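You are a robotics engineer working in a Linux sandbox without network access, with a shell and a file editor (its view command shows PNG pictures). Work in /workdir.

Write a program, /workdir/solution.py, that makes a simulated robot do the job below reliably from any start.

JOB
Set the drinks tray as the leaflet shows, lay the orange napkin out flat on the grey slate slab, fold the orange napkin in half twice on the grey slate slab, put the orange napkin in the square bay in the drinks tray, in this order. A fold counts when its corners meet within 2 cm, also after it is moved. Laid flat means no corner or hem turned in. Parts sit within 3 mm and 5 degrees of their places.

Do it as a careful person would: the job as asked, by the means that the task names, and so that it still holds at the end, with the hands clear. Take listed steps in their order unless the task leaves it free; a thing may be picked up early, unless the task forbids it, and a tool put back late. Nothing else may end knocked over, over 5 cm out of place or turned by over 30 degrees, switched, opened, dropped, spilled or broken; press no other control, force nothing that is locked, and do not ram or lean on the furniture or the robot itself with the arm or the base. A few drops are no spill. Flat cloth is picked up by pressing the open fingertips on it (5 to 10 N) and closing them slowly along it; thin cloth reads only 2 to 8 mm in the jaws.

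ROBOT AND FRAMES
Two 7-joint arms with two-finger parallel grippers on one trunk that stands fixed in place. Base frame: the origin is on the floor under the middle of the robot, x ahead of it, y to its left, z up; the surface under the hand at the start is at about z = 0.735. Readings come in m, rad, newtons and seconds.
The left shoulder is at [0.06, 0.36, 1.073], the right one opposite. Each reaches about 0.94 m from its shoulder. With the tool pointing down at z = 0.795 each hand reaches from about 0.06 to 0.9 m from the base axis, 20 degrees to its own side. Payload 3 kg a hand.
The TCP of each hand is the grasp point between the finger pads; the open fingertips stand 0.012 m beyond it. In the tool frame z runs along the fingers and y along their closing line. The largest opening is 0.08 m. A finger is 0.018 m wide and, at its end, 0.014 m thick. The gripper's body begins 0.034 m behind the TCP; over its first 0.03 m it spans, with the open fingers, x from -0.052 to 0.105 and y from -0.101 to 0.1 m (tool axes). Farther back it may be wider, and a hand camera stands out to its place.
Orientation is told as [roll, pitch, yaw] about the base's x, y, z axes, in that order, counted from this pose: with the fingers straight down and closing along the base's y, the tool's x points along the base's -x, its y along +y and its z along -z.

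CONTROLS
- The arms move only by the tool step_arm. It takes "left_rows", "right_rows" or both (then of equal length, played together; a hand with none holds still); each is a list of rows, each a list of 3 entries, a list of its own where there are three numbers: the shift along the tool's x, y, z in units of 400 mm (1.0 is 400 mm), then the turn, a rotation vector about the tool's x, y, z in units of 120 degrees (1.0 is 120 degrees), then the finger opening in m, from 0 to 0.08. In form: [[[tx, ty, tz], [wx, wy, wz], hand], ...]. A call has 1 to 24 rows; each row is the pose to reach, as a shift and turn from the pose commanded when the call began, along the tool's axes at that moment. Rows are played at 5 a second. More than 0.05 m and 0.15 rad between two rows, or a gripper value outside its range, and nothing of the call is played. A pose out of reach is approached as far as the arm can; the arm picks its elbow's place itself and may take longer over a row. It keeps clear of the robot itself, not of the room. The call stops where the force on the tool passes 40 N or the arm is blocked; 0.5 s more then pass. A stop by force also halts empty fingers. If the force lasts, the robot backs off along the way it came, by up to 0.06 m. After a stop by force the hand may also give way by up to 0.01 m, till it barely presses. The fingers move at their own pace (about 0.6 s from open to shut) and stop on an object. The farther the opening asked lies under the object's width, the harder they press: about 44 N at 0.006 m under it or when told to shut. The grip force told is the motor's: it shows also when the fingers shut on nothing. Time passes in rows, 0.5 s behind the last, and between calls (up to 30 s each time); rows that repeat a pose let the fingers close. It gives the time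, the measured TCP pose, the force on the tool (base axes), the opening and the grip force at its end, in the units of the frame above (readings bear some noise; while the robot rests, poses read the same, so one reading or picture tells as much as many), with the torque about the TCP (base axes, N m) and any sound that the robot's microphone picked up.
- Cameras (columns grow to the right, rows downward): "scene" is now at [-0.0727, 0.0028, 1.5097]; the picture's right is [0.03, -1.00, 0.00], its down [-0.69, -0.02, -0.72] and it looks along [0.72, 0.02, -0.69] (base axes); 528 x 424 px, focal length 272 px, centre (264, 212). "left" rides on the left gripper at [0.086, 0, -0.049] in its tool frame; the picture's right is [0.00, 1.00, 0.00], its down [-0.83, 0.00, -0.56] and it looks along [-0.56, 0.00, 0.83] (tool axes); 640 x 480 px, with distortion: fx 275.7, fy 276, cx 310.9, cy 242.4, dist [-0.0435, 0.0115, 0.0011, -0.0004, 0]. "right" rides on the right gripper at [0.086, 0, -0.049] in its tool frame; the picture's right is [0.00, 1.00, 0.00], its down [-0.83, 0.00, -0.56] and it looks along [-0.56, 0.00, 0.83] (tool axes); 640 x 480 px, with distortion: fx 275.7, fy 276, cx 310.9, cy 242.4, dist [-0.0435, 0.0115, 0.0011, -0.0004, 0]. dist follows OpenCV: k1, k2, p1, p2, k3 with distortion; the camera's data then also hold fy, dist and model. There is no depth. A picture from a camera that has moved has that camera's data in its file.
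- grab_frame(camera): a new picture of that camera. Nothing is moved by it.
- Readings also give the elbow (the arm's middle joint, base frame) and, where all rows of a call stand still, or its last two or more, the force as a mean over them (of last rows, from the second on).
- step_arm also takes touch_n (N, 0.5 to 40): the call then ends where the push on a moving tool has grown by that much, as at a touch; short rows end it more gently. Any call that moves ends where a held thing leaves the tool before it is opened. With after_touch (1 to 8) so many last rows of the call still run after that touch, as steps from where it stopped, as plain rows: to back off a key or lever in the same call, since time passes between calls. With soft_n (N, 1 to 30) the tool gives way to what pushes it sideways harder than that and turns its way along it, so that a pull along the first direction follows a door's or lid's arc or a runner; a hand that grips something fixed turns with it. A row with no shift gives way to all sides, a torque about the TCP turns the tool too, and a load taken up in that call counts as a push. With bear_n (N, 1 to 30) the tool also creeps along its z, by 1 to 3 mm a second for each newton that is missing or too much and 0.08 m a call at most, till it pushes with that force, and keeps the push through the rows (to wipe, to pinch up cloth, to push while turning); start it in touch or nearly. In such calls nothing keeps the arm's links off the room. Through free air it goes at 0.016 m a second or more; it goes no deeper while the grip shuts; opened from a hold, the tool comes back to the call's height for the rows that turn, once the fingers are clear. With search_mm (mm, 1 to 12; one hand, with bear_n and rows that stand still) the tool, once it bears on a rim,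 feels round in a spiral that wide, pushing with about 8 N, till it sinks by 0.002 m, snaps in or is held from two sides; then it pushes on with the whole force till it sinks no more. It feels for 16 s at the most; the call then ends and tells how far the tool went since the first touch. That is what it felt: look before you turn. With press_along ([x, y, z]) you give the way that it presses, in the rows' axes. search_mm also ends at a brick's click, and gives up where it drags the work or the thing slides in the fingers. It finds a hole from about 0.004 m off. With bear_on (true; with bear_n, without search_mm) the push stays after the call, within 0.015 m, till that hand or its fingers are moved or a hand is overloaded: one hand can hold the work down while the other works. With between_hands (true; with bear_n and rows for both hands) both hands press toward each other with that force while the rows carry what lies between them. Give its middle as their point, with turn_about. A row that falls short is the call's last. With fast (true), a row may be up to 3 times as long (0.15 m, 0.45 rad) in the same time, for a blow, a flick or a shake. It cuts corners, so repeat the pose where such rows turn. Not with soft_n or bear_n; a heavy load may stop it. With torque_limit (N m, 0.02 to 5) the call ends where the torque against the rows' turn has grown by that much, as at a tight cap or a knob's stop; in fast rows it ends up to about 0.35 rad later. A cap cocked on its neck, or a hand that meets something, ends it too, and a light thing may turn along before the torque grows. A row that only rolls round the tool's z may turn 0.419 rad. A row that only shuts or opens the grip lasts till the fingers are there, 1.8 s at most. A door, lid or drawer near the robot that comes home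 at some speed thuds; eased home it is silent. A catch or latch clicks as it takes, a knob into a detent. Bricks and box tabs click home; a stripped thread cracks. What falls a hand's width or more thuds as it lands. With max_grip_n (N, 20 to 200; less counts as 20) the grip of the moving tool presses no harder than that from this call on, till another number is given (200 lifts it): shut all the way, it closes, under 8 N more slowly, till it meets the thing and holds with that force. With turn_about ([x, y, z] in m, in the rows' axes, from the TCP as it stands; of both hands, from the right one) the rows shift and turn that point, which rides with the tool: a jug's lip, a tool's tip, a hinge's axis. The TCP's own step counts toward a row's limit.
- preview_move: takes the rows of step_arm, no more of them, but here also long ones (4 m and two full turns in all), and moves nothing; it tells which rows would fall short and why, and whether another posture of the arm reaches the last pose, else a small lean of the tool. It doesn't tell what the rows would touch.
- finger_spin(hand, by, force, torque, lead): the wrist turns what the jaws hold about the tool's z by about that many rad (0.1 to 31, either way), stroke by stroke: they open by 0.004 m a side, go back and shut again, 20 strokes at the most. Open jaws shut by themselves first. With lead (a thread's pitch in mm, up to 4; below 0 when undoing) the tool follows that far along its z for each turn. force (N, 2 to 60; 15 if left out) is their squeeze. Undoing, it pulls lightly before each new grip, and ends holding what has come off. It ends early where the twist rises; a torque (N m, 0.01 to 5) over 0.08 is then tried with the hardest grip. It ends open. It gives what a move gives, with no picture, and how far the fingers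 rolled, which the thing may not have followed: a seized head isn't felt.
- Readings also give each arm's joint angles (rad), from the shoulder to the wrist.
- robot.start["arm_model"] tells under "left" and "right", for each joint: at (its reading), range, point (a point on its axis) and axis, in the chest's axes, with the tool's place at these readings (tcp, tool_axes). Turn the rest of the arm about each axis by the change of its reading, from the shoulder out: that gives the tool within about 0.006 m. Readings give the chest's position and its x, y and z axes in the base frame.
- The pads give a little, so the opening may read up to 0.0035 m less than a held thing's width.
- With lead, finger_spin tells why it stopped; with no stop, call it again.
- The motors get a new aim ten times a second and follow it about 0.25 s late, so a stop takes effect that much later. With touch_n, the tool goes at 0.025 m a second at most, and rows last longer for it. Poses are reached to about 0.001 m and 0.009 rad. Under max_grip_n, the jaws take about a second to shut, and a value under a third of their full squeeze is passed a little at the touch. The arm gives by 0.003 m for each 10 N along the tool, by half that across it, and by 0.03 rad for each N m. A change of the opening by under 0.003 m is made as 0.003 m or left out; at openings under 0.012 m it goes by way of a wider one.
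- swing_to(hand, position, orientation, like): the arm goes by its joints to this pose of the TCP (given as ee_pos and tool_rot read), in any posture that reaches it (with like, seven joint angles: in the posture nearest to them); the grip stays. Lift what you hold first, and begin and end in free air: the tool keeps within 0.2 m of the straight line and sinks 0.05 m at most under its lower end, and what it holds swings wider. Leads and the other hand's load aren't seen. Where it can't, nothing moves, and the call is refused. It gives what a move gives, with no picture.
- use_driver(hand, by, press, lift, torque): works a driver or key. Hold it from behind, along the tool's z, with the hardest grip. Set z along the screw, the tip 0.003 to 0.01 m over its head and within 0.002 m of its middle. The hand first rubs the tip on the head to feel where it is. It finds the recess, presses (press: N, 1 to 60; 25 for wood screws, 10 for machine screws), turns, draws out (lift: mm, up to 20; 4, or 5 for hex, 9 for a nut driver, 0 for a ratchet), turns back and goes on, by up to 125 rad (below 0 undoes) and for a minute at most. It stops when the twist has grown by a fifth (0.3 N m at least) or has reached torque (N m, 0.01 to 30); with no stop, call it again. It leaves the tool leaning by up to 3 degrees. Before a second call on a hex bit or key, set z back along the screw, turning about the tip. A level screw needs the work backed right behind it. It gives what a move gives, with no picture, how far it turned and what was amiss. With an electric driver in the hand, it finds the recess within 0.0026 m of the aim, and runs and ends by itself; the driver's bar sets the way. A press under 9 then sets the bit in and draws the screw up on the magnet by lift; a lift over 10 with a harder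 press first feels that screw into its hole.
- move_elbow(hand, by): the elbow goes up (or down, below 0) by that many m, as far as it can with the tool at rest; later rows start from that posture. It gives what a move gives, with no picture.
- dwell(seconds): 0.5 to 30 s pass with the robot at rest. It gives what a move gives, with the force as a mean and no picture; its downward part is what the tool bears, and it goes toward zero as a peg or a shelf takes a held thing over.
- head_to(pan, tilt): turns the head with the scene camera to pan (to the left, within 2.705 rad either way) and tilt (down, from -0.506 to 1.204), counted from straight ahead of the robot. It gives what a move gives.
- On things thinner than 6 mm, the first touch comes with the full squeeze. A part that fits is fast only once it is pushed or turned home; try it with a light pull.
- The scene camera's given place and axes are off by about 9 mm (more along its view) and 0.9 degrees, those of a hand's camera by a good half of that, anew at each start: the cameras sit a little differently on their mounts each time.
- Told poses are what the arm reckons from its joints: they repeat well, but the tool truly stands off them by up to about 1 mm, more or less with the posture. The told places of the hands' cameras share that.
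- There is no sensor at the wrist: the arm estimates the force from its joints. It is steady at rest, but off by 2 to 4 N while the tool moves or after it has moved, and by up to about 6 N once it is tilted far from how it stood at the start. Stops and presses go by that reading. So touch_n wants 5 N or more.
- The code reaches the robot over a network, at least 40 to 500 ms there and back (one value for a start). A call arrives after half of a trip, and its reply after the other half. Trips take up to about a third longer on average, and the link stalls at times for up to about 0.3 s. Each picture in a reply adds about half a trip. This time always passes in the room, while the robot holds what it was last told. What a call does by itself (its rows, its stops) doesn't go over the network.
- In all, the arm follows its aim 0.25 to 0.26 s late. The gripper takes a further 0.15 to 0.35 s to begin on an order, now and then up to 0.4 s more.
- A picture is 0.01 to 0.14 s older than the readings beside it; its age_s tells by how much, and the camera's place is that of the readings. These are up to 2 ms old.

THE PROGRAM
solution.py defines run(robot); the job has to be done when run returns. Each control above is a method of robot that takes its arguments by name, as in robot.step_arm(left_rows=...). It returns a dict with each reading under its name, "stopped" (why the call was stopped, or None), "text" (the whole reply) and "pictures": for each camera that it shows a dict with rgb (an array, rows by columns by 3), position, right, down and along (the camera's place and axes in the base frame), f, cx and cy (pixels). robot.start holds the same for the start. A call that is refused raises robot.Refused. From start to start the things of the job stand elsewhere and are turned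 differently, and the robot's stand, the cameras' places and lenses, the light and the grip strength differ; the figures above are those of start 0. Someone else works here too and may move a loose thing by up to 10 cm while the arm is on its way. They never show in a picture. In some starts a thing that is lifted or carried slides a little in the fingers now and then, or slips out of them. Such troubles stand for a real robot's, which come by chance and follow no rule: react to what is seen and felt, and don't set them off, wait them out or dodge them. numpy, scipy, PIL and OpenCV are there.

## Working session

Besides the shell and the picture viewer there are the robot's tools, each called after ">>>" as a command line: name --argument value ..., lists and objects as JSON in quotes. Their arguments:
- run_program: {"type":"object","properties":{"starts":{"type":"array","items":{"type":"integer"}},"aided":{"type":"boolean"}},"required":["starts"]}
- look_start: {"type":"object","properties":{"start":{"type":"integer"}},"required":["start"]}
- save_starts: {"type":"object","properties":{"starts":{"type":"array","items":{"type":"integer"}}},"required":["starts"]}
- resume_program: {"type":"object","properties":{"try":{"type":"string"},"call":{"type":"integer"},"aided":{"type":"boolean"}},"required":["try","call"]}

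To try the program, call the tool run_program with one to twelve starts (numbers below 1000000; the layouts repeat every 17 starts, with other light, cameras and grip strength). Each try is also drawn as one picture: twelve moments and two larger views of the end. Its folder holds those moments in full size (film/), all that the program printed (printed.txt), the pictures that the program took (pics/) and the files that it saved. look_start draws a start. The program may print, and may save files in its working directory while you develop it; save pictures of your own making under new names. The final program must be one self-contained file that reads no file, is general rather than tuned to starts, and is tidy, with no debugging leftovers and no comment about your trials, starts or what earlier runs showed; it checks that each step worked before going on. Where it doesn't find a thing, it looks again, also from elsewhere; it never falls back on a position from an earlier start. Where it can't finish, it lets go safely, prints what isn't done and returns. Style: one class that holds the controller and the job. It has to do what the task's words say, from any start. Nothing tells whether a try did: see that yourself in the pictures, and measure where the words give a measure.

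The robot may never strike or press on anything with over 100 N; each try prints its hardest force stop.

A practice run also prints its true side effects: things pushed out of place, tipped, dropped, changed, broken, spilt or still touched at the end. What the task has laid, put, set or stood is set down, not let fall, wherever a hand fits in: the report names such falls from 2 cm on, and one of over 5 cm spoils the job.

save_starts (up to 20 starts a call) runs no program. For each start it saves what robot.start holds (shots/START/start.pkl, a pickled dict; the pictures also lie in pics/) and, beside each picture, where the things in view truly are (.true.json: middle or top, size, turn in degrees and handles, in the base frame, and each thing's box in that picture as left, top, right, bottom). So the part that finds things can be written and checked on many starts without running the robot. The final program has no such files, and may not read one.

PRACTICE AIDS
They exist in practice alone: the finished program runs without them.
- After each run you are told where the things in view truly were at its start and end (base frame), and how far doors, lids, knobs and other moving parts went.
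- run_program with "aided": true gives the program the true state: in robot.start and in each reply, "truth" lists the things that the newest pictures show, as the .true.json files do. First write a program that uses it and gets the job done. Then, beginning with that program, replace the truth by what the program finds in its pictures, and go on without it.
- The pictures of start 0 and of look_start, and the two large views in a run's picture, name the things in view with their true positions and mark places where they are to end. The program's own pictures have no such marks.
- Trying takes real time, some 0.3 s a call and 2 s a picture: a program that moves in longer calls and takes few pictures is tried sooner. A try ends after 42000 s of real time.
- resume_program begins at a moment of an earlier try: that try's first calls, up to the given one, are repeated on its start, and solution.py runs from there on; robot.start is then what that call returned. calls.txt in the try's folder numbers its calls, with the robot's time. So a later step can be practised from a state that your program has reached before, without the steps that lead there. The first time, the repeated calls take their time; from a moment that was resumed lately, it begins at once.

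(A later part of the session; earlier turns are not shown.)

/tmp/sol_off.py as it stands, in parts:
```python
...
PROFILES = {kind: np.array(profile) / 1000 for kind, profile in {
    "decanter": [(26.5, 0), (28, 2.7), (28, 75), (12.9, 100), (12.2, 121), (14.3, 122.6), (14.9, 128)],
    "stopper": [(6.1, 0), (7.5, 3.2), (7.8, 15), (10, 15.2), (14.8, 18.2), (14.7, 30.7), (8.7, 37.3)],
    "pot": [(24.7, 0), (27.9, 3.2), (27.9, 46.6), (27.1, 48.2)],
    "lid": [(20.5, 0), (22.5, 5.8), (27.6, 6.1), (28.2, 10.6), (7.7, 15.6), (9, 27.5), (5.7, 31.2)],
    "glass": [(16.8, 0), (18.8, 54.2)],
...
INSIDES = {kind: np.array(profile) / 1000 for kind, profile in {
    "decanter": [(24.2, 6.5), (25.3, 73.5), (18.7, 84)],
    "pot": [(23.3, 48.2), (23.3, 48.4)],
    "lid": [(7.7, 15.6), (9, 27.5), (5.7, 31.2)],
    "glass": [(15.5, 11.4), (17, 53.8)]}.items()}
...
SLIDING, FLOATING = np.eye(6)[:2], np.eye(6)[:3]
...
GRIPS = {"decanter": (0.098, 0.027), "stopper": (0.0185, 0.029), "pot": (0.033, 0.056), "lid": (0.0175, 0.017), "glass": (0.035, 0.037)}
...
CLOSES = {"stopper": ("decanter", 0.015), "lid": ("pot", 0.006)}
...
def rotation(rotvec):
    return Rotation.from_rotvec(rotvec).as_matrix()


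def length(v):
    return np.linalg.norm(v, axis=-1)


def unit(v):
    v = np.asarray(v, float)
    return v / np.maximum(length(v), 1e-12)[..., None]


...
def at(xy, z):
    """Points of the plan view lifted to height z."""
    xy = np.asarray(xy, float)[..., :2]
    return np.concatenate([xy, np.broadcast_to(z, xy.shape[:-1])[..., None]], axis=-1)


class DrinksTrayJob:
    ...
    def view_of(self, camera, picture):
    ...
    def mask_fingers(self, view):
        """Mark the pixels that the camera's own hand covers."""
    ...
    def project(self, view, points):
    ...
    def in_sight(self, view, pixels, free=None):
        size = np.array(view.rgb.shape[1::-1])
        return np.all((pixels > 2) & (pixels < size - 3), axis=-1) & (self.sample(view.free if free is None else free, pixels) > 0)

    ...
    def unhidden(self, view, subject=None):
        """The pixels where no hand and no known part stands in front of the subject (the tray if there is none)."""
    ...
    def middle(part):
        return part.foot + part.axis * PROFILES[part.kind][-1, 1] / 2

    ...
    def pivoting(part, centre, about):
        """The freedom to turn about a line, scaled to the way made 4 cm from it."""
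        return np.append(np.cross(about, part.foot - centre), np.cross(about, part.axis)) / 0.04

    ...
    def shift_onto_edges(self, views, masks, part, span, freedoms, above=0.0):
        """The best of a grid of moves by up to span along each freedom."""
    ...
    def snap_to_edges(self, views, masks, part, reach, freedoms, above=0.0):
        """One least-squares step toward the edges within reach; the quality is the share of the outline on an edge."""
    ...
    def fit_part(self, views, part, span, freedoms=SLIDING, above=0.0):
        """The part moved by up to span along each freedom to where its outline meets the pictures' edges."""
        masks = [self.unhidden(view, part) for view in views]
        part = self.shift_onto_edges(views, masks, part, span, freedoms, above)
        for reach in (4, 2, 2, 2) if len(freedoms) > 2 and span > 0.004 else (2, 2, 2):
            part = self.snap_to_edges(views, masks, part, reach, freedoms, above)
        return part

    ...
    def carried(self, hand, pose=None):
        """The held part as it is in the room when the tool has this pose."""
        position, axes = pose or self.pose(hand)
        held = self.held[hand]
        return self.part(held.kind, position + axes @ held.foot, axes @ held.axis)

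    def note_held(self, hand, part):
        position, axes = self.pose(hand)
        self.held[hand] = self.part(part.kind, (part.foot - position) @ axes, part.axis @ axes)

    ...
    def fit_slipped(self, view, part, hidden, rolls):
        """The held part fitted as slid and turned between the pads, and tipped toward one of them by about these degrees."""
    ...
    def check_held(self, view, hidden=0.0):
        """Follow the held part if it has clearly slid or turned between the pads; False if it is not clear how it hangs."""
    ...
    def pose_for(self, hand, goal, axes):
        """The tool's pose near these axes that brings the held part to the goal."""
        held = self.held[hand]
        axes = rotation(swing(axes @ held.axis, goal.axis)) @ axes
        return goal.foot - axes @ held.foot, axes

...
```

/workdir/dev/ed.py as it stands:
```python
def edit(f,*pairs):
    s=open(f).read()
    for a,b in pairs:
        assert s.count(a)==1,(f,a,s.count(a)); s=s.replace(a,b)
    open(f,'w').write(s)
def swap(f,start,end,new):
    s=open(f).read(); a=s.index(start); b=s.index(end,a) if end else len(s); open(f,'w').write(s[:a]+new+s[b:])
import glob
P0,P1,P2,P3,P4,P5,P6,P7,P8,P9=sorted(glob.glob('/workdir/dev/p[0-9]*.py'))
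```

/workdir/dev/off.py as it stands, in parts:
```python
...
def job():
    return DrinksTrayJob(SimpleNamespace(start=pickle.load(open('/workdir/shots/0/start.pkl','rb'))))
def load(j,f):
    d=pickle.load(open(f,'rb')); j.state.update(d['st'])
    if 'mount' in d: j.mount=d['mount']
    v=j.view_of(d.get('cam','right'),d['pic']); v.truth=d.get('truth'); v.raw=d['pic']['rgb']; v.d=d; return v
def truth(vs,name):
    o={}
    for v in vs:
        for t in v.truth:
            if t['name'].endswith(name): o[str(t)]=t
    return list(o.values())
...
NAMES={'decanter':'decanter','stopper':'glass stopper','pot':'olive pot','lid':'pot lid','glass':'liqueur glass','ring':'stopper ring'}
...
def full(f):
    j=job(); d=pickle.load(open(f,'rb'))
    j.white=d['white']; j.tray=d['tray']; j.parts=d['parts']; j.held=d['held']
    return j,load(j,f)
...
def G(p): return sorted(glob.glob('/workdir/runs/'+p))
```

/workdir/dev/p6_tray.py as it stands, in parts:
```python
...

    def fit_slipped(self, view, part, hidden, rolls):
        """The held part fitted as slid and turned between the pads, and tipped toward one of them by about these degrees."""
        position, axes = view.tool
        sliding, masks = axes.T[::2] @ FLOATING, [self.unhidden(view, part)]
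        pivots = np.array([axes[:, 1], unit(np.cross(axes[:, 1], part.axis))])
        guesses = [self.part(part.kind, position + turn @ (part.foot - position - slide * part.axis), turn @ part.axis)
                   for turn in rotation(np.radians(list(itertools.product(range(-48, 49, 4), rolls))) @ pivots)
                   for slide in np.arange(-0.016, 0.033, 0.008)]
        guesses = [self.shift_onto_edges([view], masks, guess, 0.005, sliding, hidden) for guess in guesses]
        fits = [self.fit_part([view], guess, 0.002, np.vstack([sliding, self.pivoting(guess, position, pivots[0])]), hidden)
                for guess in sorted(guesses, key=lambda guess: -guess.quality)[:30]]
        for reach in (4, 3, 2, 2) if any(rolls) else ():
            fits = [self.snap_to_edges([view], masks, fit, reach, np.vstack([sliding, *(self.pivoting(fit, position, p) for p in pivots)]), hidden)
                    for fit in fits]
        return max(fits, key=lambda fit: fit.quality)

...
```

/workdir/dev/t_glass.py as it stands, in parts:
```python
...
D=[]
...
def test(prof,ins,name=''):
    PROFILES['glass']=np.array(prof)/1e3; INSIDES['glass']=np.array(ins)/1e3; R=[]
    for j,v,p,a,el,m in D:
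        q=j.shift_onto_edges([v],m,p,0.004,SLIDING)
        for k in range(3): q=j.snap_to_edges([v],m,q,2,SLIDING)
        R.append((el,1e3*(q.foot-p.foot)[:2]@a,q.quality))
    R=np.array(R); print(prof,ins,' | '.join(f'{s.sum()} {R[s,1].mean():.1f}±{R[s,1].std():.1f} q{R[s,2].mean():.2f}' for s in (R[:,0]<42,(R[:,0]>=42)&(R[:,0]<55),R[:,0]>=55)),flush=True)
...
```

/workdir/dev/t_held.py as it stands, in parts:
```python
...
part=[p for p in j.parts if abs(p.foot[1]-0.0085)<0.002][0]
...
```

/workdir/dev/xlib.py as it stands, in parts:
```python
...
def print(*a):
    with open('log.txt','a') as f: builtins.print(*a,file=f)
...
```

```bash
cd /workdir; nproc; cat > dev/t_held2.py <<'EOF'
exec(open('/workdir/dev/off.py').read())
from multiprocessing import Pool
import re
def f(fn):
    j,v=full(fn); h=j.held.get(v.camera)
    if not h: return None
    c=j.carried(v.camera)
    T=[t for t in v.truth or [] if t['name'].endswith(NAMES[h.kind])]
    def err(p): 
        return np.round(min((j.middle(p)-t['centre'] for t in T),key=length)*1e3,1) if T else None
    hid=0.0
    r=j.check_held(v,hid)
    return fn[14:],h.kind,r,round(j.dbg[0].quality,2),[round(m.quality,2) for m in j.dbg[1]],j.held[v.camera] is not h,err(c),err(j.carried(v.camera)),round(c.foot[2],3)
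fs=[x for x in G('050_*/*p[a-z]*.pkl')+G('049_*/*p[a-z]*.pkl') if re.search(r'\dp(decanter|stopper|pot|lid|glass)',x)]
with Pool(8) as p: R=[r for r in p.map(f,fs) if r]
for k in GRIPS:
    q=[r[3] for r in R if r[1]==k]; print(k,len(q),np.percentile(q,[0,10,50,90]) if q else '')
for r in R:
    if not r[2] or r[5]: print(*r)
EOF
time OMP_NUM_THREADS=1 python3 dev/t_held2.py | cut -c1-200 | head -60
```

```text
2
decanter 12 [0.52  0.584 0.685 0.773]
stopper 22 [0.25  0.29  0.695 0.869]
pot 15 [0.27  0.388 0.87  0.92 ]
lid 15 [0.29 0.59 0.84 0.92]
glass 77 [0.19  0.342 0.55  0.71 ]
050_start154/024pstopper.pkl stopper True 0.25 [np.float64(0.76)] True [-0.7 -0.2 -1.1] [-3.1  0.4  0.7] 0.892
050_start154/030ppot.pkl pot True 0.49 [np.float64(0.97)] True [-0.1  1.5 -0. ] [-1.1  0.5  0.2] 0.777
050_start154/035plid.pkl lid True 0.65 [np.float64(0.94)] True [-1.1  1.6 -0.4] [-0.8  1.6  0. ] 0.813
050_start155/030ppot.pkl pot True 0.27 [np.float64(0.54), np.float64(0.76)] True [-0.2  0.5  1.4] [ 0.4 -0.2  0.3] 0.777
050_start155/045pglass.pkl glass True 0.45 [np.float64(0.74)] True [ 1.7 -1.7 -0.8] [ 0.3 -0.4 -0.1] 0.776
050_start155/060pglass.pkl glass True 0.35 [np.float64(0.71)] True [-0.7  1.   0.3] [ 3.  -1.9  2.1] 0.778
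050_start155/066pglass.pkl glass False 0.19 [np.float64(0.53), np.float64(0.53)] False [ 0.9  0.1 -1.2] [ 0.9  0.1 -1.2] 0.743
050_start156/024pstopper.pkl stopper True 0.67 [np.float64(0.89)] True [-0.7 -0.2 -1.4] [-0.5 -0.9 -0.6] 0.89
050_start156/025pstopper.pkl stopper True 0.57 [np.float64(0.86)] True [-0.4 -0.6 -1.3] [ 0.1 -0.9  0.1] 0.856
050_start156/040pglass.pkl glass True 0.49 [np.float64(0.74)] True [1.  1.  0.5] [ 0.2 -0.3  2. ] 0.777
050_start156/060pglass.pkl glass True 0.43 [np.float64(0.71)] True [-0.4  0.5 -0. ] [0.4 0.5 0.3] 0.777
050_start156/065pglass.pkl glass True 0.4 [np.float64(0.75)] True [ 0.2 -0.3  0.5] [1.1 0.  1.2] 0.777
050_start157/024pstopper.pkl stopper True 0.29 [np.float64(0.69)] True [-0.6  1.3 -0.4] [-2.1  1.7 -0.3] 0.892
050_start157/025pstopper.pkl stopper True 0.29 [np.float64(0.69)] True [-1.4  1.2 -0.5] [ 7.1 -2.7 13.1] 0.858
050_start157/030ppot.pkl pot True 0.32 [np.float64(0.94)] True [ 0.6 -0.9 -0.2] [ 0.8 -0.8  0.6] 0.777
050_start157/045pglass.pkl glass True 0.45 [np.float64(0.69)] True [ 1.3  1.6 -0.6] [1.2 1.6 0.4] 0.775
050_start157/050pglass.pkl glass True 0.38 [np.float64(0.64)] True [ 0.8  0.2 -0.2] [ 1.5  0.2 -0.1] 0.777
050_start157/051pglass.pkl glass False 0.32 [np.float64(0.53), np.float64(0.52)] False [1.8 3.  2.3] [1.8 3.  2.3] 0.745
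050_start157/061pglass.pkl glass True 0.31 [np.float64(0.68)] True [ 1.   0.4 -0.1] [1.6 0.9 0.2] 0.777
050_start157/066pglass.pkl glass True 0.43 [np.float64(0.69)] True [ 1.4  0.9 -0.2] [1.5 1.1 1.9] 0.778
050_start157/067pglass.pkl glass False 0.33 [np.float64(0.53), np.float64(0.52)] False [2.6 1.6 1.1] [2.6 1.6 1.1] 0.745
050_start158/043plid.pkl lid True 0.65 [np.float64(0.89)] True [ 0.1 -0.   0.1] [ 0.1  0.2 -1.8] 0.813
050_start159/024pstopper.pkl stopper True 0.68 [np.float64(0.93)] True [-1.   1.6 -0.4] [0.3 1.  0.7] 0.893
050_start159/034ppot.pkl pot True 0.67 [np.float64(0.91)] True [ 1.5 -0.4  0.8] [ 1.1  0.9 -0.3] 0.777
050_start159/043plid.pkl lid True 0.55 [np.float64(0.82)] True [1.4 1.4 1.8] [-0.8  0.6 -3.8] 0.812
050_start159/068pglass.pkl glass True 0.52 [np.float64(0.76)] True [-0.6  0.7  0.6] [0.3 1.3 0.2] 0.777
050_start160/024pstopper.pkl stopper True 0.45 [np.float64(0.84)] True [-1.3 -0.4 -1. ] [-0.9 -0.4  0.5] 0.891
050_start160/050pglass.pkl glass False 0.25 [np.float64(0.48), np.float64(0.5)] False [ 0.6  1.  -0.3] [ 0.6  1.  -0.3] 0.743
050_start161/024pstopper.pkl stopper True 0.29 [np.float64(0.78)] True [-1.1 -0.3  0. ] [-1.4 -0.1 -1.1] 0.892
050_start161/040pglass.pkl glass True 0.48 [np.float64(0.69)] True [ 1.   2.2 -0.3] [0.4 1.1 0.8] 0.778
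050_start161/045pglass.pkl glass True 0.6 [np.float64(0.84)] True [-0.8  1.1 -0. ] [ 2.  -1.2  3. ] 0.777
050_start161/079pglass.pkl glass True 0.32 [np.float64(0.73)] True [ 1.7  1.4 -0. ] [-0.   0.   1.1] 0.777
050_start162/042plid.pkl lid True 0.29 [np.float64(0.92)] True [ 0.3 -2.6  1.9] [ 0.6 -3.1  1.4] 0.813
050_start163/035plid.pkl lid True 0.67 [np.float64(0.94)] True [-0.5  1.6  0.4] [-0.2  1.3  0.9] 0.812
050_start163/040pglass.pkl glass True 0.45 [np.float64(0.72)] True [-0.6  1.5 -0.3] [-0.8  0.6  1.2] 0.778
050_start163/045pglass.pkl glass True 0.49 [np.float64(0.85)] True [-1.4  0.6 -0.2] [ 0.9 -2.3  3.9] 0.777
050_start163/046pglass.pkl glass True 0.29 [np.float64(0.59), np.float64(0.71)] True [ 0.5 -0.  -1.9] [0.  0.7 0.3] 0.742
050_start163/068pglass.pkl glass True 0.43 [np.float64(0.66)] True [-1.1  1.3 -0.5] [ 1.9 -2.6  1.7] 0.776
050_start164/024pstopper.pkl stopper True 0.41 [np.float64(0.69)] True [-1.   1.5 -0.8] [-2.8  1.2  2. ] 0.892
050_start164/025pstopper.pkl stopper True 0.51 [np.float64(0.82)] True [-0.9  0.8 -0.5] [ 0.8 -0.6  1.3] 0.856
050_start164/030ppot.pkl pot True 0.64 [np.float64(0.92)] True [ 0.2 -0.7 -0.2] [-0.  -1.4  0.4] 0.777
050_start164/050pglass.pkl glass True 0.49 [np.float64(0.69)] True [ 1.1  0.  -0.2] [1.3 0.2 0.3] 0.777
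050_start164/060pglass.pkl glass True 0.37 [np.float64(0.68)] True [ 0.7 -0.3  0.1] [ 1.1 -0.8  1.9] 0.776
050_start165/045pglass.pkl glass True 0.42 [np.float64(0.69)] True [ 1.3  3.6 -0.2] [ 0.9  0.6 -0.1] 0.777
050_start165/050pglass.pkl glass True 0.43 [np.float64(0.67)] True [2.2 1.3 0.2] [ 1.2 -0.4  0.2] 0.778
050_start165/055pglass.pkl glass True 0.42 [np.float64(0.69)] True [0.8 0.5 0.8] [0.4 0.5 0.2] 0.777
050_start165/060pglass.pkl glass True 0.28 [np.float64(0.68)] True [ 1.4 -0.5 -0.3] [-0.6 -1.5  1.1] 0.777
real	1m36.377s
user	3m7.169s
sys	0m1.068s
```

```bash
cd /workdir; grep -n "def check_held" -A22 dev/bak058/p6_tray.py
```

```text
243:    def check_held(self, view, hidden=0.0):
244-        """Follow the held part if it has clearly slid or turned between the pads."""
245-        part, (position, axes) = self.carried(view.camera), view.tool
246-        freedoms = np.vstack([axes.T[::2] @ FLOATING, self.pivoting(part, position, axes[:, 1])])
247-        still = self.fit_part([view], part, 0.0005, axes.T[1:2] @ FLOATING, hidden)
248-        moved = max((self.fit_part([view], part, span, freedoms, hidden) for span in (0.003, 0.007, 0.012)), key=lambda fit: fit.quality)
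249-        if moved.quality > max(0.55, still.quality + 0.2):
250-            self.note_held(view.camera, moved)
251-
252-    def pose_for(self, hand, goal, axes):
253-        """The tool's pose near these axes that brings the held part to the goal."""
254-        held = self.held[hand]
255-        axes = rotation(swing(axes @ held.axis, goal.axis)) @ axes
256-        return goal.foot - axes @ held.foot, axes
257-
258-    def aim_at_seat(self, view, goal):
259-        """Correct the goal from a picture taken over it; False if the tray is not where it was."""
260-        self.paint_part(view, view.free, self.carried(view.camera), 0, 0.003)
261-        stays = self.tray_stays(view, 0.4)
262-        goal.foot[:2] = self.on_tray(goal.seat)
263-        return stays
264-
265-    def put(self, plan):
```

```bash
cd /workdir; cat > /tmp/e1.py <<'EOF'
exec(open('/workdir/dev/ed.py').read())
swap(P6,'    def fit_slipped(self','    def pose_for(','''    def fit_slipped(self, view, part, hidden):
        """The held part fitted as slid and turned far between the pads, and maybe tipped toward one of them."""
        position, axes = view.tool
        sliding, masks = axes.T[::2] @ FLOATING, [self.unhidden(view, part)]
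        pivots = np.array([axes[:, 1], unit(np.cross(axes[:, 1], part.axis))])
        guesses = [self.part(part.kind, position + turn @ (part.foot - position - slide * part.axis), turn @ part.axis)
                   for turn in rotation(np.radians(list(itertools.product(range(-48, 49, 4), (-5, 0, 5)))) @ pivots)
                   for slide in np.arange(-0.016, 0.033, 0.008)]
        guesses = [self.shift_onto_edges([view], masks, guess, 0.005, sliding, hidden) for guess in guesses]
        fits = [self.fit_part([view], guess, 0.002, np.vstack([sliding, self.pivoting(guess, position, pivots[0])]), hidden)
                for guess in sorted(guesses, key=lambda guess: -guess.quality)[:40]]
        for reach in (4, 3, 2, 2):
            fits = [self.snap_to_edges([view], masks, fit, reach, np.vstack([sliding, *(self.pivoting(fit, position, p) for p in pivots)]), hidden)
                    for fit in fits]
        return max(fits, key=lambda fit: fit.quality)

    def check_held(self, view, hidden=0.0):
        """Follow the held part if it has clearly slid or turned between the pads; False if it is not clear how it hangs."""
        part, (position, axes) = self.carried(view.camera), view.tool
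        freedoms = np.vstack([axes.T[::2] @ FLOATING, self.pivoting(part, position, axes[:, 1])])
        still = self.fit_part([view], part, 0.0005, axes.T[1:2] @ FLOATING, hidden)
        moved = max((self.fit_part([view], part, span, freedoms, hidden) for span in (0.003, 0.007, 0.012)), key=lambda fit: fit.quality)
        best = max(still.quality, moved.quality)
        self.dbg = still, [moved]
        if best < 0.6:
            slipped = self.fit_slipped(view, still, hidden)
            self.dbg[1].append(slipped)
            moved = slipped if slipped.quality > max(0.62, best + 0.15) else moved
        if moved.quality > max(0.55, still.quality + 0.2):
            self.note_held(view.camera, moved)
        return max(best, moved.quality) > 0.4

''')
EOF
python3 /tmp/e1.py; python3 dev/t_held.py; python3 - <<'EOF'
s=open('/workdir/dev/t_held2.py').read()
s=s.replace("hid=0.0","hid=0.0 if c.foot[2]>dict(decanter=.76,stopper=.87,pot=.76,lid=.8,glass=.76)[h.kind] else (CLOSES[h.kind][1] if h.kind in CLOSES else .013)")
s=s.replace("[round(m.quality,2) for","[round(float(m.quality),2) for").replace("if not r[2] or r[5]","if not r[2] or len(r[4])>1")
s+="""
for k in GRIPS:
    E=np.array([[length(r[6][:2]),length(r[7][:2])] for r in R if r[1]==k and r[5]]); print(k,len(E),np.sqrt((E**2).mean(0)) if len(E) else '')
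"""
open('/workdir/dev/t_held2.py','w').write(s)
EOF
OMP_NUM_THREADS=1 python3 dev/t_held2.py | cut -c1-200 | head -60
```

```text
56 foot [ 0.8463 -0.1993  0.7682] 25.8 6s 0.24:(-0,0,0,0) | 0.34:(44,20,16,0) 0.85:(50,26,25,-5)
62 foot [ 0.8536 -0.1945  0.7695] 29.5 0s 0.61:(50,26,25,-5) | 0.88:(56,23,28,-5)
64 foot [ 0.8494 -0.1999  0.7686] 27.9 0s 0.90:(56,23,28,-5) | 0.81:(56,23,28,-5)
70 foot [ 0.8591 -0.1998  0.7641] 30.1 0s 0.52:(56,23,28,-5) | 0.66:(71,18,34,-5)
72 foot [ 0.8595 -0.2085  0.7756] 34.7 7s 0.44:(56,23,28,-5) | 0.53:(69,19,32,-5) 0.71:(69,20,35,-5)
78 foot [ 0.8717 -0.2063  0.7676] 39.1 0s 0.40:(69,20,35,-5) | 0.64:(79,17,38,-5)
80 foot [0.5352 0.0442 0.7855] 43.5 0s 0.46:(79,17,38,-5) | 0.79:(87,13,43,-5)
212 foot [0.8586 0.007  0.7778] 0.0 0s 0.66:(0,0,0,-0) | 0.76:(0,-2,-2,-0)
218 foot [0.8578 0.0073 0.7548] 2.0 0s 0.43:(0,0,0,-0) | 0.62:(1,-4,2,-0)
220 foot [0.8613 0.0063 0.7769] 2.1 5s 0.36:(0,0,-0,-0) | 0.52:(8,-6,10,-0) 0.58:(6,-6,1,1)
225 foot [0.8555 0.0081 0.7655] 4.3 0s 0.43:(-0,-0,0,-0) | 0.63:(1,-4,2,-0)
231 foot [0.5886 0.0711 0.7685] 12.9 0s 0.46:(1,-4,2,-0) | 0.63:(6,-6,2,-0)
236 foot [0.5891 0.0704 0.7689] 12.6 0s 0.43:(1,-4,2,-0) | 0.61:(6,-6,3,-0)
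241 foot [0.588  0.0758 0.77  ] 14.6 0s 0.41:(1,-4,2,-0) | 0.61:(6,-6,3,-0)
decanter 12 [0.52  0.584 0.685 0.773]
stopper 22 [0.2   0.29  0.675 0.879]
pot 15 [0.27  0.388 0.87  0.92 ]
lid 15 [0.29 0.59 0.84 0.92]
glass 77 [0.21  0.376 0.55  0.71 ]
050_start154/040pglass.pkl glass True 0.46 [0.49, 0.6] False [0.4 1.5 0.2] [0.4 1.5 0.2] 0.777
050_start155/050pglass.pkl glass True 0.55 [0.55, 0.58] False [-0.3  0.   0.5] [-0.3  0.   0.5] 0.777
050_start155/065pglass.pkl glass True 0.54 [0.54, 0.68] False [ 0.9 -2.   0.4] [ 0.9 -2.   0.4] 0.776
050_start157/024pstopper.pkl stopper True 0.29 [0.54, 0.91] True [-0.6  1.3 -0.4] [ 0.7 -0.7 -0.2] 0.892
050_start157/025pstopper.pkl stopper True 0.2 [0.54, 0.92] True [-1.4  1.2 -0.5] [ 0.2 -2.  -0.1] 0.858
050_start160/050pglass.pkl glass True 0.34 [0.55, 0.58] True [ 0.6  1.  -0.3] [-0.5 -0.6  2.7] 0.743
050_start163/063pglass.pkl glass True 0.48 [0.58, 0.63] False [0.2 0.5 0.7] [0.2 0.5 0.7] 0.778
050_start164/024pstopper.pkl stopper True 0.41 [0.38, 0.82] True [-1.   1.5 -0.8] [-3.2 -0.4  2.3] 0.892
050_start164/025pstopper.pkl stopper True 0.46 [0.56, 0.9] True [-0.9  0.8 -0.5] [-0.4 -1.   0.8] 0.856
050_start164/060pglass.pkl glass True 0.37 [0.54, 0.67] False [ 0.7 -0.3  0.1] [ 0.7 -0.3  0.1] 0.776
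050_start164/065pglass.pkl glass True 0.58 [0.47, 0.69] False [ 2.1  0.2 -0.4] [ 2.1  0.2 -0.4] 0.777
050_start165/040pglass.pkl glass True 0.4 [0.58, 0.57] False [ 1.7  0.8 -0.5] [ 1.7  0.8 -0.5] 0.777
decanter 1 [0.4123 0.5385]
stopper 10 [1.3809 1.6817]
pot 4 [1.0308 1.0782]
lid 2 [2.3043 2.5495]
glass 22 [1.7952 1.8278]
```

```bash
cd /workdir; cat dev/t_glass.py | head -70; echo ------; cat dev/t_grip2.py | head -60
```

```text
exec(open('/workdir/dev/off.py').read())
cv2.setNumThreads(1)
D=[]
for f in G('050_*/*tglass.pkl'):
    j,v=full(f); P,A=v.tool
    T=min(truth([v],NAMES['glass']),key=lambda t:length(np.array(t['centre'])[:2]-P[:2]),default=None)
    if T is None or length(np.array(T['centre'])[:2]-P[:2])>0.015 or abs(T['centre'][2]-0.762)>0.0011 or v.gap<0.045: continue
    j.parts=[p for p in j.parts if length(p.foot[:2]-P[:2])>0.02]
    p=j.part('glass',at(T['centre'],TABLE)); eye=j.frame(v)[0]
    v.d=None; D.append((j,v,p,unit((eye-p.foot)[:2]),np.degrees(np.arctan2(eye[2]-TABLE,length((eye-p.foot)[:2]))),[j.unhidden(v,p)]))
print(len(D))
def test(prof,ins,name=''):
    PROFILES['glass']=np.array(prof)/1e3; INSIDES['glass']=np.array(ins)/1e3; R=[]
    for j,v,p,a,el,m in D:
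        q=j.shift_onto_edges([v],m,p,0.004,SLIDING)
        for k in range(3): q=j.snap_to_edges([v],m,q,2,SLIDING)
        R.append((el,1e3*(q.foot-p.foot)[:2]@a,q.quality))
    R=np.array(R); print(prof,ins,' | '.join(f'{s.sum()} {R[s,1].mean():.1f}±{R[s,1].std():.1f} q{R[s,2].mean():.2f}' for s in (R[:,0]<42,(R[:,0]>=42)&(R[:,0]<55),R[:,0]>=55)),flush=True)
if __name__=='__main__':
    I=[(15.5, 11.4), (17, 53.8)]
    test([(16.8, 0), (18.8, 54.2)],I)
    test([(15.5,0),(16.8, 1.3), (18.8, 54.2)],I)
    test([(16.3, 0), (18.8, 54.2)],I)
    test([(16.3, 0), (18.4, 54.2)],[(15.1, 11.4), (16.6, 53.8)])
    test([(16.8, 0), (18.8, 54.2)],[(15.5, 12.4), (17, 53.8)])
------
import glob,re,numpy as np,collections
R=collections.defaultdict(list)
def vec(s): return np.array([float(x) for x in s.replace(',',' ').split()])
for f in sorted(glob.glob('/workdir/runs/0[45]*/log.txt')):
    L=open(f).read().split('\nPLAN ')[1:]
    for b in L:
        h=b.split('\n')[0]; m=re.match(r'(\w+) (\w+) cost (\S+) \[(.*?)\]',h); kind=m[1]; pitch,take,put=vec(m[4])
        if ' take True' not in b or ' put True' not in b or abs(pitch)>55 or 'RELAY' in h: continue
        a=-np.array([np.cos(np.radians(put)),np.sin(np.radians(put))]); c=np.array([-a[1],a[0]])
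        body=b.split(' take True')[1].split(' put True')[0]
        S=[l for l in body.split('\n') if l.startswith('  !')]
        T=[k for k,l in enumerate(S) if 'the force on the' in l or 'touch' in l]
        tr=re.findall(r'   tray \d+ \[(.*?)\]',body); tr=vec(tr[0])[:2]@a if tr else np.nan
        g=[vec(re.search(r'\[(.*?)\]',l)[1]) for l in S]
        searched=[x for x,l in zip(g,S) if 'stopped in' not in l]
        key=(kind,'<-15' if pitch<-15 else '<0' if pitch<0 else '<20' if pitch<20 else '>20')
        R[key].append((len(searched)>0, searched[0][:2]@a if searched else np.nan, searched[0][:2]@c if searched else np.nan, g[0][2] if g else np.nan, tr,'SLID' in body))
import warnings; warnings.simplefilter('ignore')
for k in sorted(R):
    a=np.array(R[k],float); print(k,len(a),'searched',int(a[:,0].sum()),'found at',np.nanmean(a[:,1:3],0).round(1),np.nanstd(a[:,1:3],0).round(1),'touch z',np.nanpercentile(a[:,3],[10,50,90]).round(0),'tray corr',np.nanmean(a[:,4]).round(1),'slid',int(a[:,5].sum()))
```

```bash
cd /workdir; cat > /tmp/tg.py <<'EOF'
__name__='x'
exec(open('/workdir/dev/t_glass.py').read())
test([(16.8, 0), (18.8, 54.2)],[(15.5, 11.4), (17, 53.8)])
test([(16.8, 0.8), (18.8, 54.2)],[(15.5, 12.2), (17, 53.8)])
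test([(16.8, 0.8), (18.8, 55)],[(15.5, 12.2), (17, 54.6)])
test([(16.3, 0.5), (18.6, 54.5)],[(15.1, 12), (16.8, 54.2)])
test([(16.0, 0), (18.8, 54.2)],[(14.8, 11.4), (17, 53.8)])
test([(16.0, 0), (18.4, 54.2)],[(14.8, 11.4), (16.6, 53.8)])
test([(16.4, 1), (18.8, 55)],[(15.1, 12.4), (17, 54.6)])
T=truth([D[0][1]],NAMES['glass'])[0]; print(T)
EOF
python3 /tmp/tg.py
```

```text
150
[(16.8, 0), (18.8, 54.2)] [(15.5, 11.4), (17, 53.8)] 14 -2.2±1.2 q0.68 | 79 -1.2±1.0 q0.78 | 57 -0.6±0.9 q0.83
[(16.8, 0.8), (18.8, 54.2)] [(15.5, 12.2), (17, 53.8)] 14 -1.4±1.1 q0.67 | 79 -0.8±0.9 q0.79 | 57 -0.4±0.8 q0.84
[(16.8, 0.8), (18.8, 55)] [(15.5, 12.2), (17, 54.6)] 14 -1.3±1.1 q0.74 | 79 -0.4±0.9 q0.69 | 57 -0.1±0.9 q0.75
[(16.3, 0.5), (18.6, 54.5)] [(15.1, 12), (16.8, 54.2)] 14 -1.0±1.2 q0.68 | 79 -0.4±0.9 q0.75 | 57 -0.1±0.8 q0.82
[(16.0, 0), (18.8, 54.2)] [(14.8, 11.4), (17, 53.8)] 14 -1.2±1.3 q0.61 | 79 -0.6±1.0 q0.71 | 57 -0.2±0.8 q0.79
[(16.0, 0), (18.4, 54.2)] [(14.8, 11.4), (16.6, 53.8)] 14 -1.2±1.2 q0.57 | 79 -0.9±1.1 q0.63 | 57 -0.5±0.8 q0.70
[(16.4, 1), (18.8, 55)] [(15.1, 12.4), (17, 54.6)] 14 -0.6±1.2 q0.72 | 79 0.3±0.9 q0.76 | 57 0.3±0.8 q0.82
{'name': 'green liqueur glass', 'centre': [0.594, 0.109, 0.762], 'size': [0.038, 0.038, 0.054], 'yaw': 97.0, 'tilt': 0, 'foot_top_z': [0.735, 0.789]}
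```

```bash
cd /workdir; python3 dev/t_grip2.py | cut -c1-170; cat dev/t_grip.py | head -30; python3 dev/t_grip.py | cut -c1-170
```

```text
('decanter', '<0') 1 searched 0 found at [nan nan] [nan nan] touch z [5. 5. 5.] tray corr 0.3 slid 0
('decanter', '<20') 16 searched 0 found at [nan nan] [nan nan] touch z [5. 5. 5.] tray corr 0.2 slid 1
('decanter', '>20') 7 searched 0 found at [nan nan] [nan nan] touch z [5. 5. 5.] tray corr 0.1 slid 0
('glass', '<-15') 15 searched 0 found at [nan nan] [nan nan] touch z [5. 5. 7.] tray corr -0.7 slid 3
('glass', '<0') 62 searched 2 found at [-1.6 -1.5] [0.  0.6] touch z [5. 5. 7.] tray corr 0.0 slid 9
('glass', '<20') 56 searched 3 found at [0.6 0.5] [0.7 1.6] touch z [5. 5. 7.] tray corr -0.0 slid 14
('glass', '>20') 10 searched 0 found at [nan nan] [nan nan] touch z [5. 5. 6.] tray corr -0.1 slid 2
('lid', '<0') 11 searched 0 found at [nan nan] [nan nan] touch z [4. 4. 4.] tray corr 0.0 slid 2
('lid', '<20') 10 searched 0 found at [nan nan] [nan nan] touch z [4. 4. 5.] tray corr -0.0 slid 1
('lid', '>20') 3 searched 0 found at [nan nan] [nan nan] touch z [4. 5. 5.] tray corr -0.1 slid 1
('pot', '<0') 16 searched 0 found at [nan nan] [nan nan] touch z [5. 5. 6.] tray corr 0.1 slid 4
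('pot', '<20') 5 searched 0 found at [nan nan] [nan nan] touch z [5. 5. 6.] tray corr 0.2 slid 2
('pot', '>20') 3 searched 0 found at [nan nan] [nan nan] touch z [ 5.  6. 11.] tray corr 1.1 slid 2
('stopper', '<20') 21 searched 18 found at [-0.7 -0.7] [1.6 1.7] touch z [ 6.  9. 12.] tray corr 0.0 slid 10
('stopper', '>20') 3 searched 2 found at [-0.6 -0.2] [0.9 1.1] touch z [ 6. 10. 12.] tray corr 0.1 slid 1
import glob,re,numpy as np,collections
R=collections.defaultdict(list); P=collections.defaultdict(list)
def vec(s): return np.array([float(x) for x in s.split()])
for f in sorted(glob.glob('/workdir/runs/0[45]*/log.txt')):
    L=open(f).read().split('\nPLAN ')[1:]
    for b in L:
        h=b.split('\n')[0]; m=re.match(r'(\w+) (\w+) cost (\S+) \[(.*?)\]',h); kind=m[1]; pitch,take,put=vec(m[4])
        F=re.findall(r'fit \d+ \w+ \[(.*?)\] \[.*?\] q (\S+) err \[(.*?)\]',b.split(' take ')[0])
        if len(F)<3 or ' take True' not in b or abs(pitch)>55: continue
        a=-np.array([np.cos(np.radians(take)),np.sin(np.radians(take))])
        e0=(vec(F[0][2])-vec(F[0][0]))[:2]@a; e1=vec(F[0][2])[:2]@a; e2=vec(F[1][2])[:2]@a; e3=vec(F[2][2])[:2]@a
        body=b.split(' put ')[0]; searches=len(re.findall(r'!\w+ .*\[\]\n',body))
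        n=len(re.findall(r'   tray ',body.split(' take ')[1]))
        key=(kind,'<-15' if pitch<-15 else '<0' if pitch<0 else '<20' if pitch<20 else '>20'); R[key].append((e0,e1,e2,e3,n>1))
for k in sorted(R):
    a=np.array(R[k]); print(k,len(a),'mean',a[:,:4].mean(0).round(1),'rms',np.sqrt((a[:,:4]**2).mean(0)).round(1),'2nd try',int(a[:,4].sum()))
('decanter', '<0') 1 mean [-1.6 -1.8 -2.5 -1.8] rms [1.6 1.8 2.5 1.8] 2nd try 0
('decanter', '<20') 16 mean [ 0.2 -0.4 -0.7 -0.8] rms [0.9 0.9 1.2 1.3] 2nd try 0
('decanter', '>20') 7 mean [ 1.   0.2  0.  -0.4] rms [1.4 0.8 0.7 0.6] 2nd try 0
('glass', '<-15') 15 mean [-0.  -1.8 -2.5 -2.8] rms [0.9 2.1 2.7 3. ] 2nd try 0
('glass', '<0') 67 mean [ 0.1 -1.1 -1.8 -2.1] rms [0.8 1.4 2.  2.3] 2nd try 0
('glass', '<20') 57 mean [-0.1 -0.7 -1.3 -1.3] rms [0.7 1.1 1.6 1.7] 2nd try 1
('glass', '>20') 10 mean [-0.  -0.4 -0.5 -0.8] rms [0.7 0.8 0.9 1.4] 2nd try 0
('lid', '<0') 15 mean [ 0.2 -0.4 -0.9 -0.9] rms [0.8 0.9 1.2 1.1] 2nd try 0
('lid', '<20') 11 mean [-0.1 -0.3 -0.4 -0.6] rms [1.1 1.1 1.2 1.2] 2nd try 0
('lid', '>20') 3 mean [ 0.1 -0.3 -0.1  0. ] rms [1.5 1.2 1.2 1.1] 2nd try 0
('pot', '<0') 17 mean [-0.2 -0.2 -0.4 -0.4] rms [0.9 0.7 0.8 0.9] 2nd try 0
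('pot', '<20') 9 mean [-0.5 -0.3 -0.2 -0.4] rms [0.9 0.7 0.7 0.8] 2nd try 0
('pot', '>20') 3 mean [1.8 1.3 1.3 1. ] rms [2.1 1.4 1.4 1.1] 2nd try 0
('stopper', '<20') 21 mean [ 0.1 -0.6 -1.  -1.2] rms [0.7 1.  1.4 1.6] 2nd try 0
('stopper', '>20') 3 mean [ 0.1 -0.4 -0.4 -0.4] rms [0.8 0.9 0.7 1. ] 2nd try 0
```

```bash
cd /workdir; cat > dev/t_glass2.py <<'EOF'
exec(open('/workdir/dev/off.py').read())
cv2.setNumThreads(1)
S=[]
for r in G('050_*'):
    fs=sorted(glob.glob(r+'/*sv.pkl'))
    if len(fs)<26: continue
    t=sorted(glob.glob(r+'/*tdecanter.pkl'))[0]; d=pickle.load(open(t,'rb'))
    for grp,seated in ((fs[2:7]+fs[9:15],False),(fs[-11:],True)):
        j=job(); vs=[]
        for f in grp:
            v=load(j,f); j.mount=d['mount']; j.white=d['white']; j.tray=d['tray']; v=j.view_of(v.camera,v.d['pic']) if False else v; vs.append(v)
        for v in vs: j.state.update(v.d['st']); j.mask_fingers(v)
        T={tuple(t['centre']) for t in truth(vs[-1:]+vs[:1]+vs[5:6],NAMES['glass']) if not t['tilt']}
        j.parts=[j.part('glass',at(c,c[2]-0.027)) for c in T]
        S.append((j,vs,seated))
def test(prof,ins):
    PROFILES['glass']=np.array(prof)/1e3; INSIDES['glass']=np.array(ins)/1e3; A=[];B=[]
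    for j,vs,seated in S:
        for p in j.parts:
            if not seated:
                q=j.fit_part(vs,p,0.004); A.append((q.quality,1e3*length(q.foot-p.foot)))
            else:
                w=[v for v in vs if j.in_sight(v,j.project(v,j.middle(p)[None]),j.unhidden(v,p))[0]]
                F=[j.fit_part([v],p,0.003,SLIDING,0.014) for v in w]
                if F: B.append((np.median([f.quality for f in F]),1e3*length(np.median([f.foot for f in F],axis=0)-p.foot)))
    A=np.array(A);B=np.array(B); print(prof,len(A),np.percentile(A[:,0],[0,10,50]).round(2),np.percentile(A[:,1],[50,90,100]).round(1),len(B),np.percentile(B[:,0],[0,10,50]).round(2),np.percentile(B[:,1],[50,90,100]).round(1),flush=True)
test([(16.8, 0), (18.8, 54.2)],[(15.5, 11.4), (17, 53.8)])
test([(16.5, 0.8), (18.8, 54.8)],[(15.2, 12.2), (17, 54.4)])
test([(16.4, 1), (18.8, 54.3)],[(15.1, 12.4), (17, 53.9)])
EOF
time python3 dev/t_glass2.py; cat > /tmp/tg.py <<'EOF'
__name__='x'
exec(open('/workdir/dev/t_glass.py').read())
test([(16.5, 0.8), (18.8, 54.8)],[(15.2, 12.2), (17, 54.4)])
test([(16.4, 1), (18.8, 54.3)],[(15.1, 12.4), (17, 53.9)])
EOF
python3 /tmp/tg.py
```

```text
[(16.8, 0), (18.8, 54.2)] 72 [0.63 0.69 0.73] [1.  1.6 2. ] 72 [0.66 0.69 0.75] [1.2 1.7 2.3]
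[(16.5, 0.8), (18.8, 54.8)] 72 [0.71 0.73 0.77] [1.  1.6 2. ] 72 [0.64 0.7  0.75] [1.1 1.7 2.1]
[(16.4, 1), (18.8, 54.3)] 72 [0.71 0.73 0.77] [1.1 1.5 2. ] 72 [0.63 0.69 0.74] [1.2 1.7 2.2]
150
[(16.5, 0.8), (18.8, 54.8)] [(15.2, 12.2), (17, 54.4)] 14 -1.0±1.2 q0.73 | 79 -0.1±0.9 q0.79 | 57 0.1±0.8 q0.82
[(16.4, 1), (18.8, 54.3)] [(15.1, 12.4), (17, 53.9)] 14 -0.7±1.1 q0.66 | 79 -0.3±0.9 q0.76 | 57 -0.1±0.8 q0.84
real	0m32.158s
user	0m30.402s
sys	0m0.889s
```

```bash
cd /workdir; cat dev/p5_plan.py; grep -n "def run" -A40 dev/p9_fold.py
```

```text
    # ------------------------------------------------------ reach and clearance

    def wrist(self, hand, positions, axes):
        """Where the wrist is for these poses of the tool, with the arm as little stretched as can be."""
        along = axes[..., 2]
        flange = positions - WRIST_BACK * along
        home = at(self.shoulder[hand] - flange, 0.0)
        return flange + WRIST_ASIDE * unit(home - np.sum(home * along, axis=-1)[..., None] * along)

    def spare_reach(self, hand, positions, axes):
        return ARM_LENGTH - length(self.wrist(hand, positions, axes) - self.shoulder[hand])

    def within_reach(self, hand, position, axes):
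        short = max(0.0, 0.002 - self.spare_reach(hand, position, axes))
        return position + short * unit(at(self.shoulder[hand] - position, 0.0)), axes

    def easy_yaw(self, hand, position):
        """The yaw at which the last joint is in the middle of its range."""
        return bearing(position - self.shoulder[hand]) - SIDE[hand] * np.pi / 4

    def surface_points(self, part):
        profile = PROFILES[part.kind]
        levels = np.union1d(profile[:, 1], np.arange(0, profile[-1, 1], 0.012))
        circle = heading(np.linspace(0, 2 * np.pi, 16, endpoint=False))
        return self.to_room(part, np.concatenate([at(np.interp(z, profile[:, 1], profile[:, 0]) * circle, z) for z in levels]))

    def obstacles(self, leave_out=None):
        deck = self.grid(-TRAY_HALF, TRAY_HALF + 0.002, 0.017)
        deck = at(self.on_tray(deck[np.any(np.abs(deck - BAY_MIDDLE) > BAY_HALF - 0.002, axis=-1)]), TRAY_TOP)
        corners = np.array([(1, 1), (-1, 1), (-1, -1), (1, -1), (1, 1)])
        walls = [at(self.on_tray(middle + half * np.linspace(corners[:-1], corners[1:], count).reshape(-1, 2)), TRAY_TOP)
                 for middle, half, count in ((0.0, TRAY_HALF, 40), (BAY_MIDDLE, BAY_HALF, 20))]
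        parts = [self.surface_points(part) for part in self.parts if part is not leave_out]
        return np.concatenate([deck, *walls, at(self.on_tray(TRAY_HANDLES), TABLE + 0.02), self.leaflet, self.heap, *parts])

    def clearance(self, hand, positions, axes, opening, points):
        """For each of the tool's poses, the gap between the hand and the table or the nearest point."""
        points = points[length(points - positions.mean(axis=0)) < 0.33]
        points = np.vstack([points, [[9.0, 9.0, 9.0]]]).astype(np.float32)
        x, y, z = np.moveaxis((points - positions[:, None].astype(np.float32)) @ axes.astype(np.float32), -1, 0)

        def outside(*gaps):
            depth = np.minimum(np.max(gaps, axis=0).min(axis=1), 0)
            return np.sqrt(sum(np.maximum(gap, 0) ** 2 for gap in gaps).min(axis=1)) + depth

        def beyond(value, low, high):
            return np.abs(value - float(low + high) / 2) - float(high - low) / 2

        gaps = [outside(*(beyond(v, a, b) for v, a, b in zip((x, y, z), low, high))) for low, high in HAND_BOXES]
        gaps += [outside(np.hypot(x, y) - radius, beyond(z, low, high)) for radius, low, high in HAND_DRUMS]
        thickness = 0.015 + 0.012 * ramp(-z, 0.008, 0.022)
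        gaps.append(1.6 * outside(np.abs(x) - 0.01, np.abs(np.abs(y) - (opening + thickness) / 2) - thickness / 2, beyond(z, -0.035, 0.012)))
        wrist = self.wrist(hand, positions, axes)
        for back in (0.0, 0.08, 0.16):
            joint = wrist + back * unit(self.shoulder[hand] - wrist)
            gaps += [length(points - joint[:, None]).min(axis=1) - 0.075, joint[:, 2] - 0.06 - TABLE]
        gaps.append(positions[:, 2] + (axes[:, 2] @ HAND_CORNERS.T).min(axis=1) - TABLE)
        return np.min(gaps, axis=0)

    def lean_and_twist(self, hand, position, axes):
        """The tool's lean as a rotation vector, and its yaw counted within the range of the last joint."""
        lean = swing(-UP, axes[..., 2])
        yaw = bearing(-(rotation(-lean) @ axes)[..., 0])
        easy = self.easy_yaw(hand, position)
        return lean, easy + wrap(yaw - easy)

    def sweep(self, hand, start, end, count):
        """Poses from start to end that take the wrist the way round that it can go."""
        (lean0, yaw0), (lean1, yaw1) = self.lean_and_twist(hand, *start), self.lean_and_twist(hand, *end)
        return [self.within_reach(hand, start[0] + (end[0] - start[0]) * s,
                                  rotation(lean0 + (lean1 - lean0) * s) @ attitude(yaw0 + (yaw1 - yaw0) * s))
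                for s in np.linspace(0, 1, count)]

    def travel(self, hand, position, axes, opening=None):
        """Rise as little as clears everything on the way, go over and sink to the pose."""
        position, (here, facing) = np.asarray(position, float), self.pose(hand)
        points = self.obstacles()
        lowest = max(here[2], position[2])
        for height in np.arange(lowest, max(lowest, 1.06) + 0.001, 0.015):
            route = self.sweep(hand, (at(here, height), facing), (at(position, height), axes), 16)
            if all(self.passes(hand, pose, points) for pose in route):
                break
        rise = self.line(self.pose(hand), route[0], self.rows_needed(self.pose(hand), route[0], 0.03), self.opening[hand])
        opening = self.opening[hand] if opening is None else opening
        rows = sum(max(length(b[0] - a[0]) / 0.04, length(turn_between(a[1], b[1])) / 0.13) for a, b in zip(route, route[1:]))
        over = [(*pose, opening) for pose in self.sweep(hand, route[0], route[-1], int(rows) + 2)]
        sink = self.line(route[-1], (position, axes), self.rows_needed(route[-1], (position, axes), 0.025), opening)
        return self.play({hand: rise + over + over[-1:] + sink})

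    def passes(self, hand, pose, points):
        if self.held[hand]:
            load = self.surface_points(self.carried(hand, pose))
            centre = load.mean(axis=0)
            under = length((points - centre)[:, :2]) < length((load - centre)[:, :2]).max() + 0.015
            if points[under, 2].max(initial=TABLE) + 0.012 > load[:, 2].min():
                return False
        return self.clearance(hand, pose[0][None], pose[1][None], 0.07, points)[0] > 0.018

    def swing_arm(self, hand, position, axes, posture=None):
        """Go by the joints to this pose, in the posture nearest to a given one; False if the arm cannot."""
        options = {"like": list(posture)} if posture else {}
        angles = Rotation.from_matrix(axes @ FINGERS_DOWN).as_euler("xyz")
        try:
            self.state.update(self.robot.swing_to(hand=hand, position=position.tolist(), orientation=angles.tolist(), **options))
        except self.robot.Refused:
            return False
        return True

    def park(self, hand):
        """Bring a hand out of the way, and its arm back to an easy posture."""
        rest = np.array([0.38, SIDE[hand] * 0.56, 1.03])
        axes = attitude(self.easy_yaw(hand, rest))
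        if length(self.pose(hand)[0] - rest) > 0.02:
            self.travel(hand, rest, axes)
        x, _, z = self.pose(hand)[0]
        if z > TABLE + (0.08 if x < 0.52 else 0.2) and np.abs(np.subtract(self.state[hand + "_joint angles"], REST_POSTURE)).max() > 0.5:
            if not self.swing_arm(hand, rest, axes, REST_POSTURE) and self.swing_arm(hand, rest, axes):
                self.swing_arm(hand, rest, axes, REST_POSTURE)

    def make_room_for(self, hand):
        self.park(OTHER[hand])
        joints = self.state[hand + "_joint angles"]
        if (abs(joints[2]) > 1.0 or abs(joints[4]) > 2.0) and not self.held[hand] and hand not in self.pinching:
            self.park(hand)

    def inspect(self, point, count=3, distance=0.25):
        """Pictures of a point from sides as different as one hand can get to."""
        hand = "left" if point[1] > 0.03 else "right"
        pitches, yaws = (angles.ravel() for angles in np.meshgrid([0.9, 0.6, 0.3, 0.1, -0.1], YAWS[::2]))
        axes = Rotation.from_euler("yz", np.c_[pitches, yaws]).as_matrix() @ FINGERS_DOWN
        positions, gazes = point - axes @ (EYE + distance * GAZE), axes @ GAZE
        twist = np.abs(self.lean_and_twist(hand, positions, axes)[1] - self.easy_yaw(hand, positions))
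        room = self.clearance(hand, positions, axes, 0.08, self.obstacles())
        merit = np.minimum(20 * self.spare_reach(hand, positions, axes), 0) - 10 * (twist > 2.7) - 10 * (room < 0.02) - 0.02 * twist
        self.make_room_for(hand)
        views, apart = [], 2.0 - gazes[:, 2]
        for _ in range(count):
            best = np.argmax(merit + apart)
            apart = np.minimum(apart, length(gazes - gazes[best]))
            self.travel(hand, positions[best], axes[best], 0.08)
            views.append(self.look(hand))
        return views

238:    def run(self):
239-        try:
240-            self.set_tray()
241-            self.serve_napkin()
242-        except (Unfinished, self.robot.Refused) as trouble:
243-            print(f"Not done: {', '.join(STEPS[self.steps_done:])} ({trouble})")
244-        finally:
245-            with contextlib.suppress(self.robot.Refused):
246-                self.free_hands()
```

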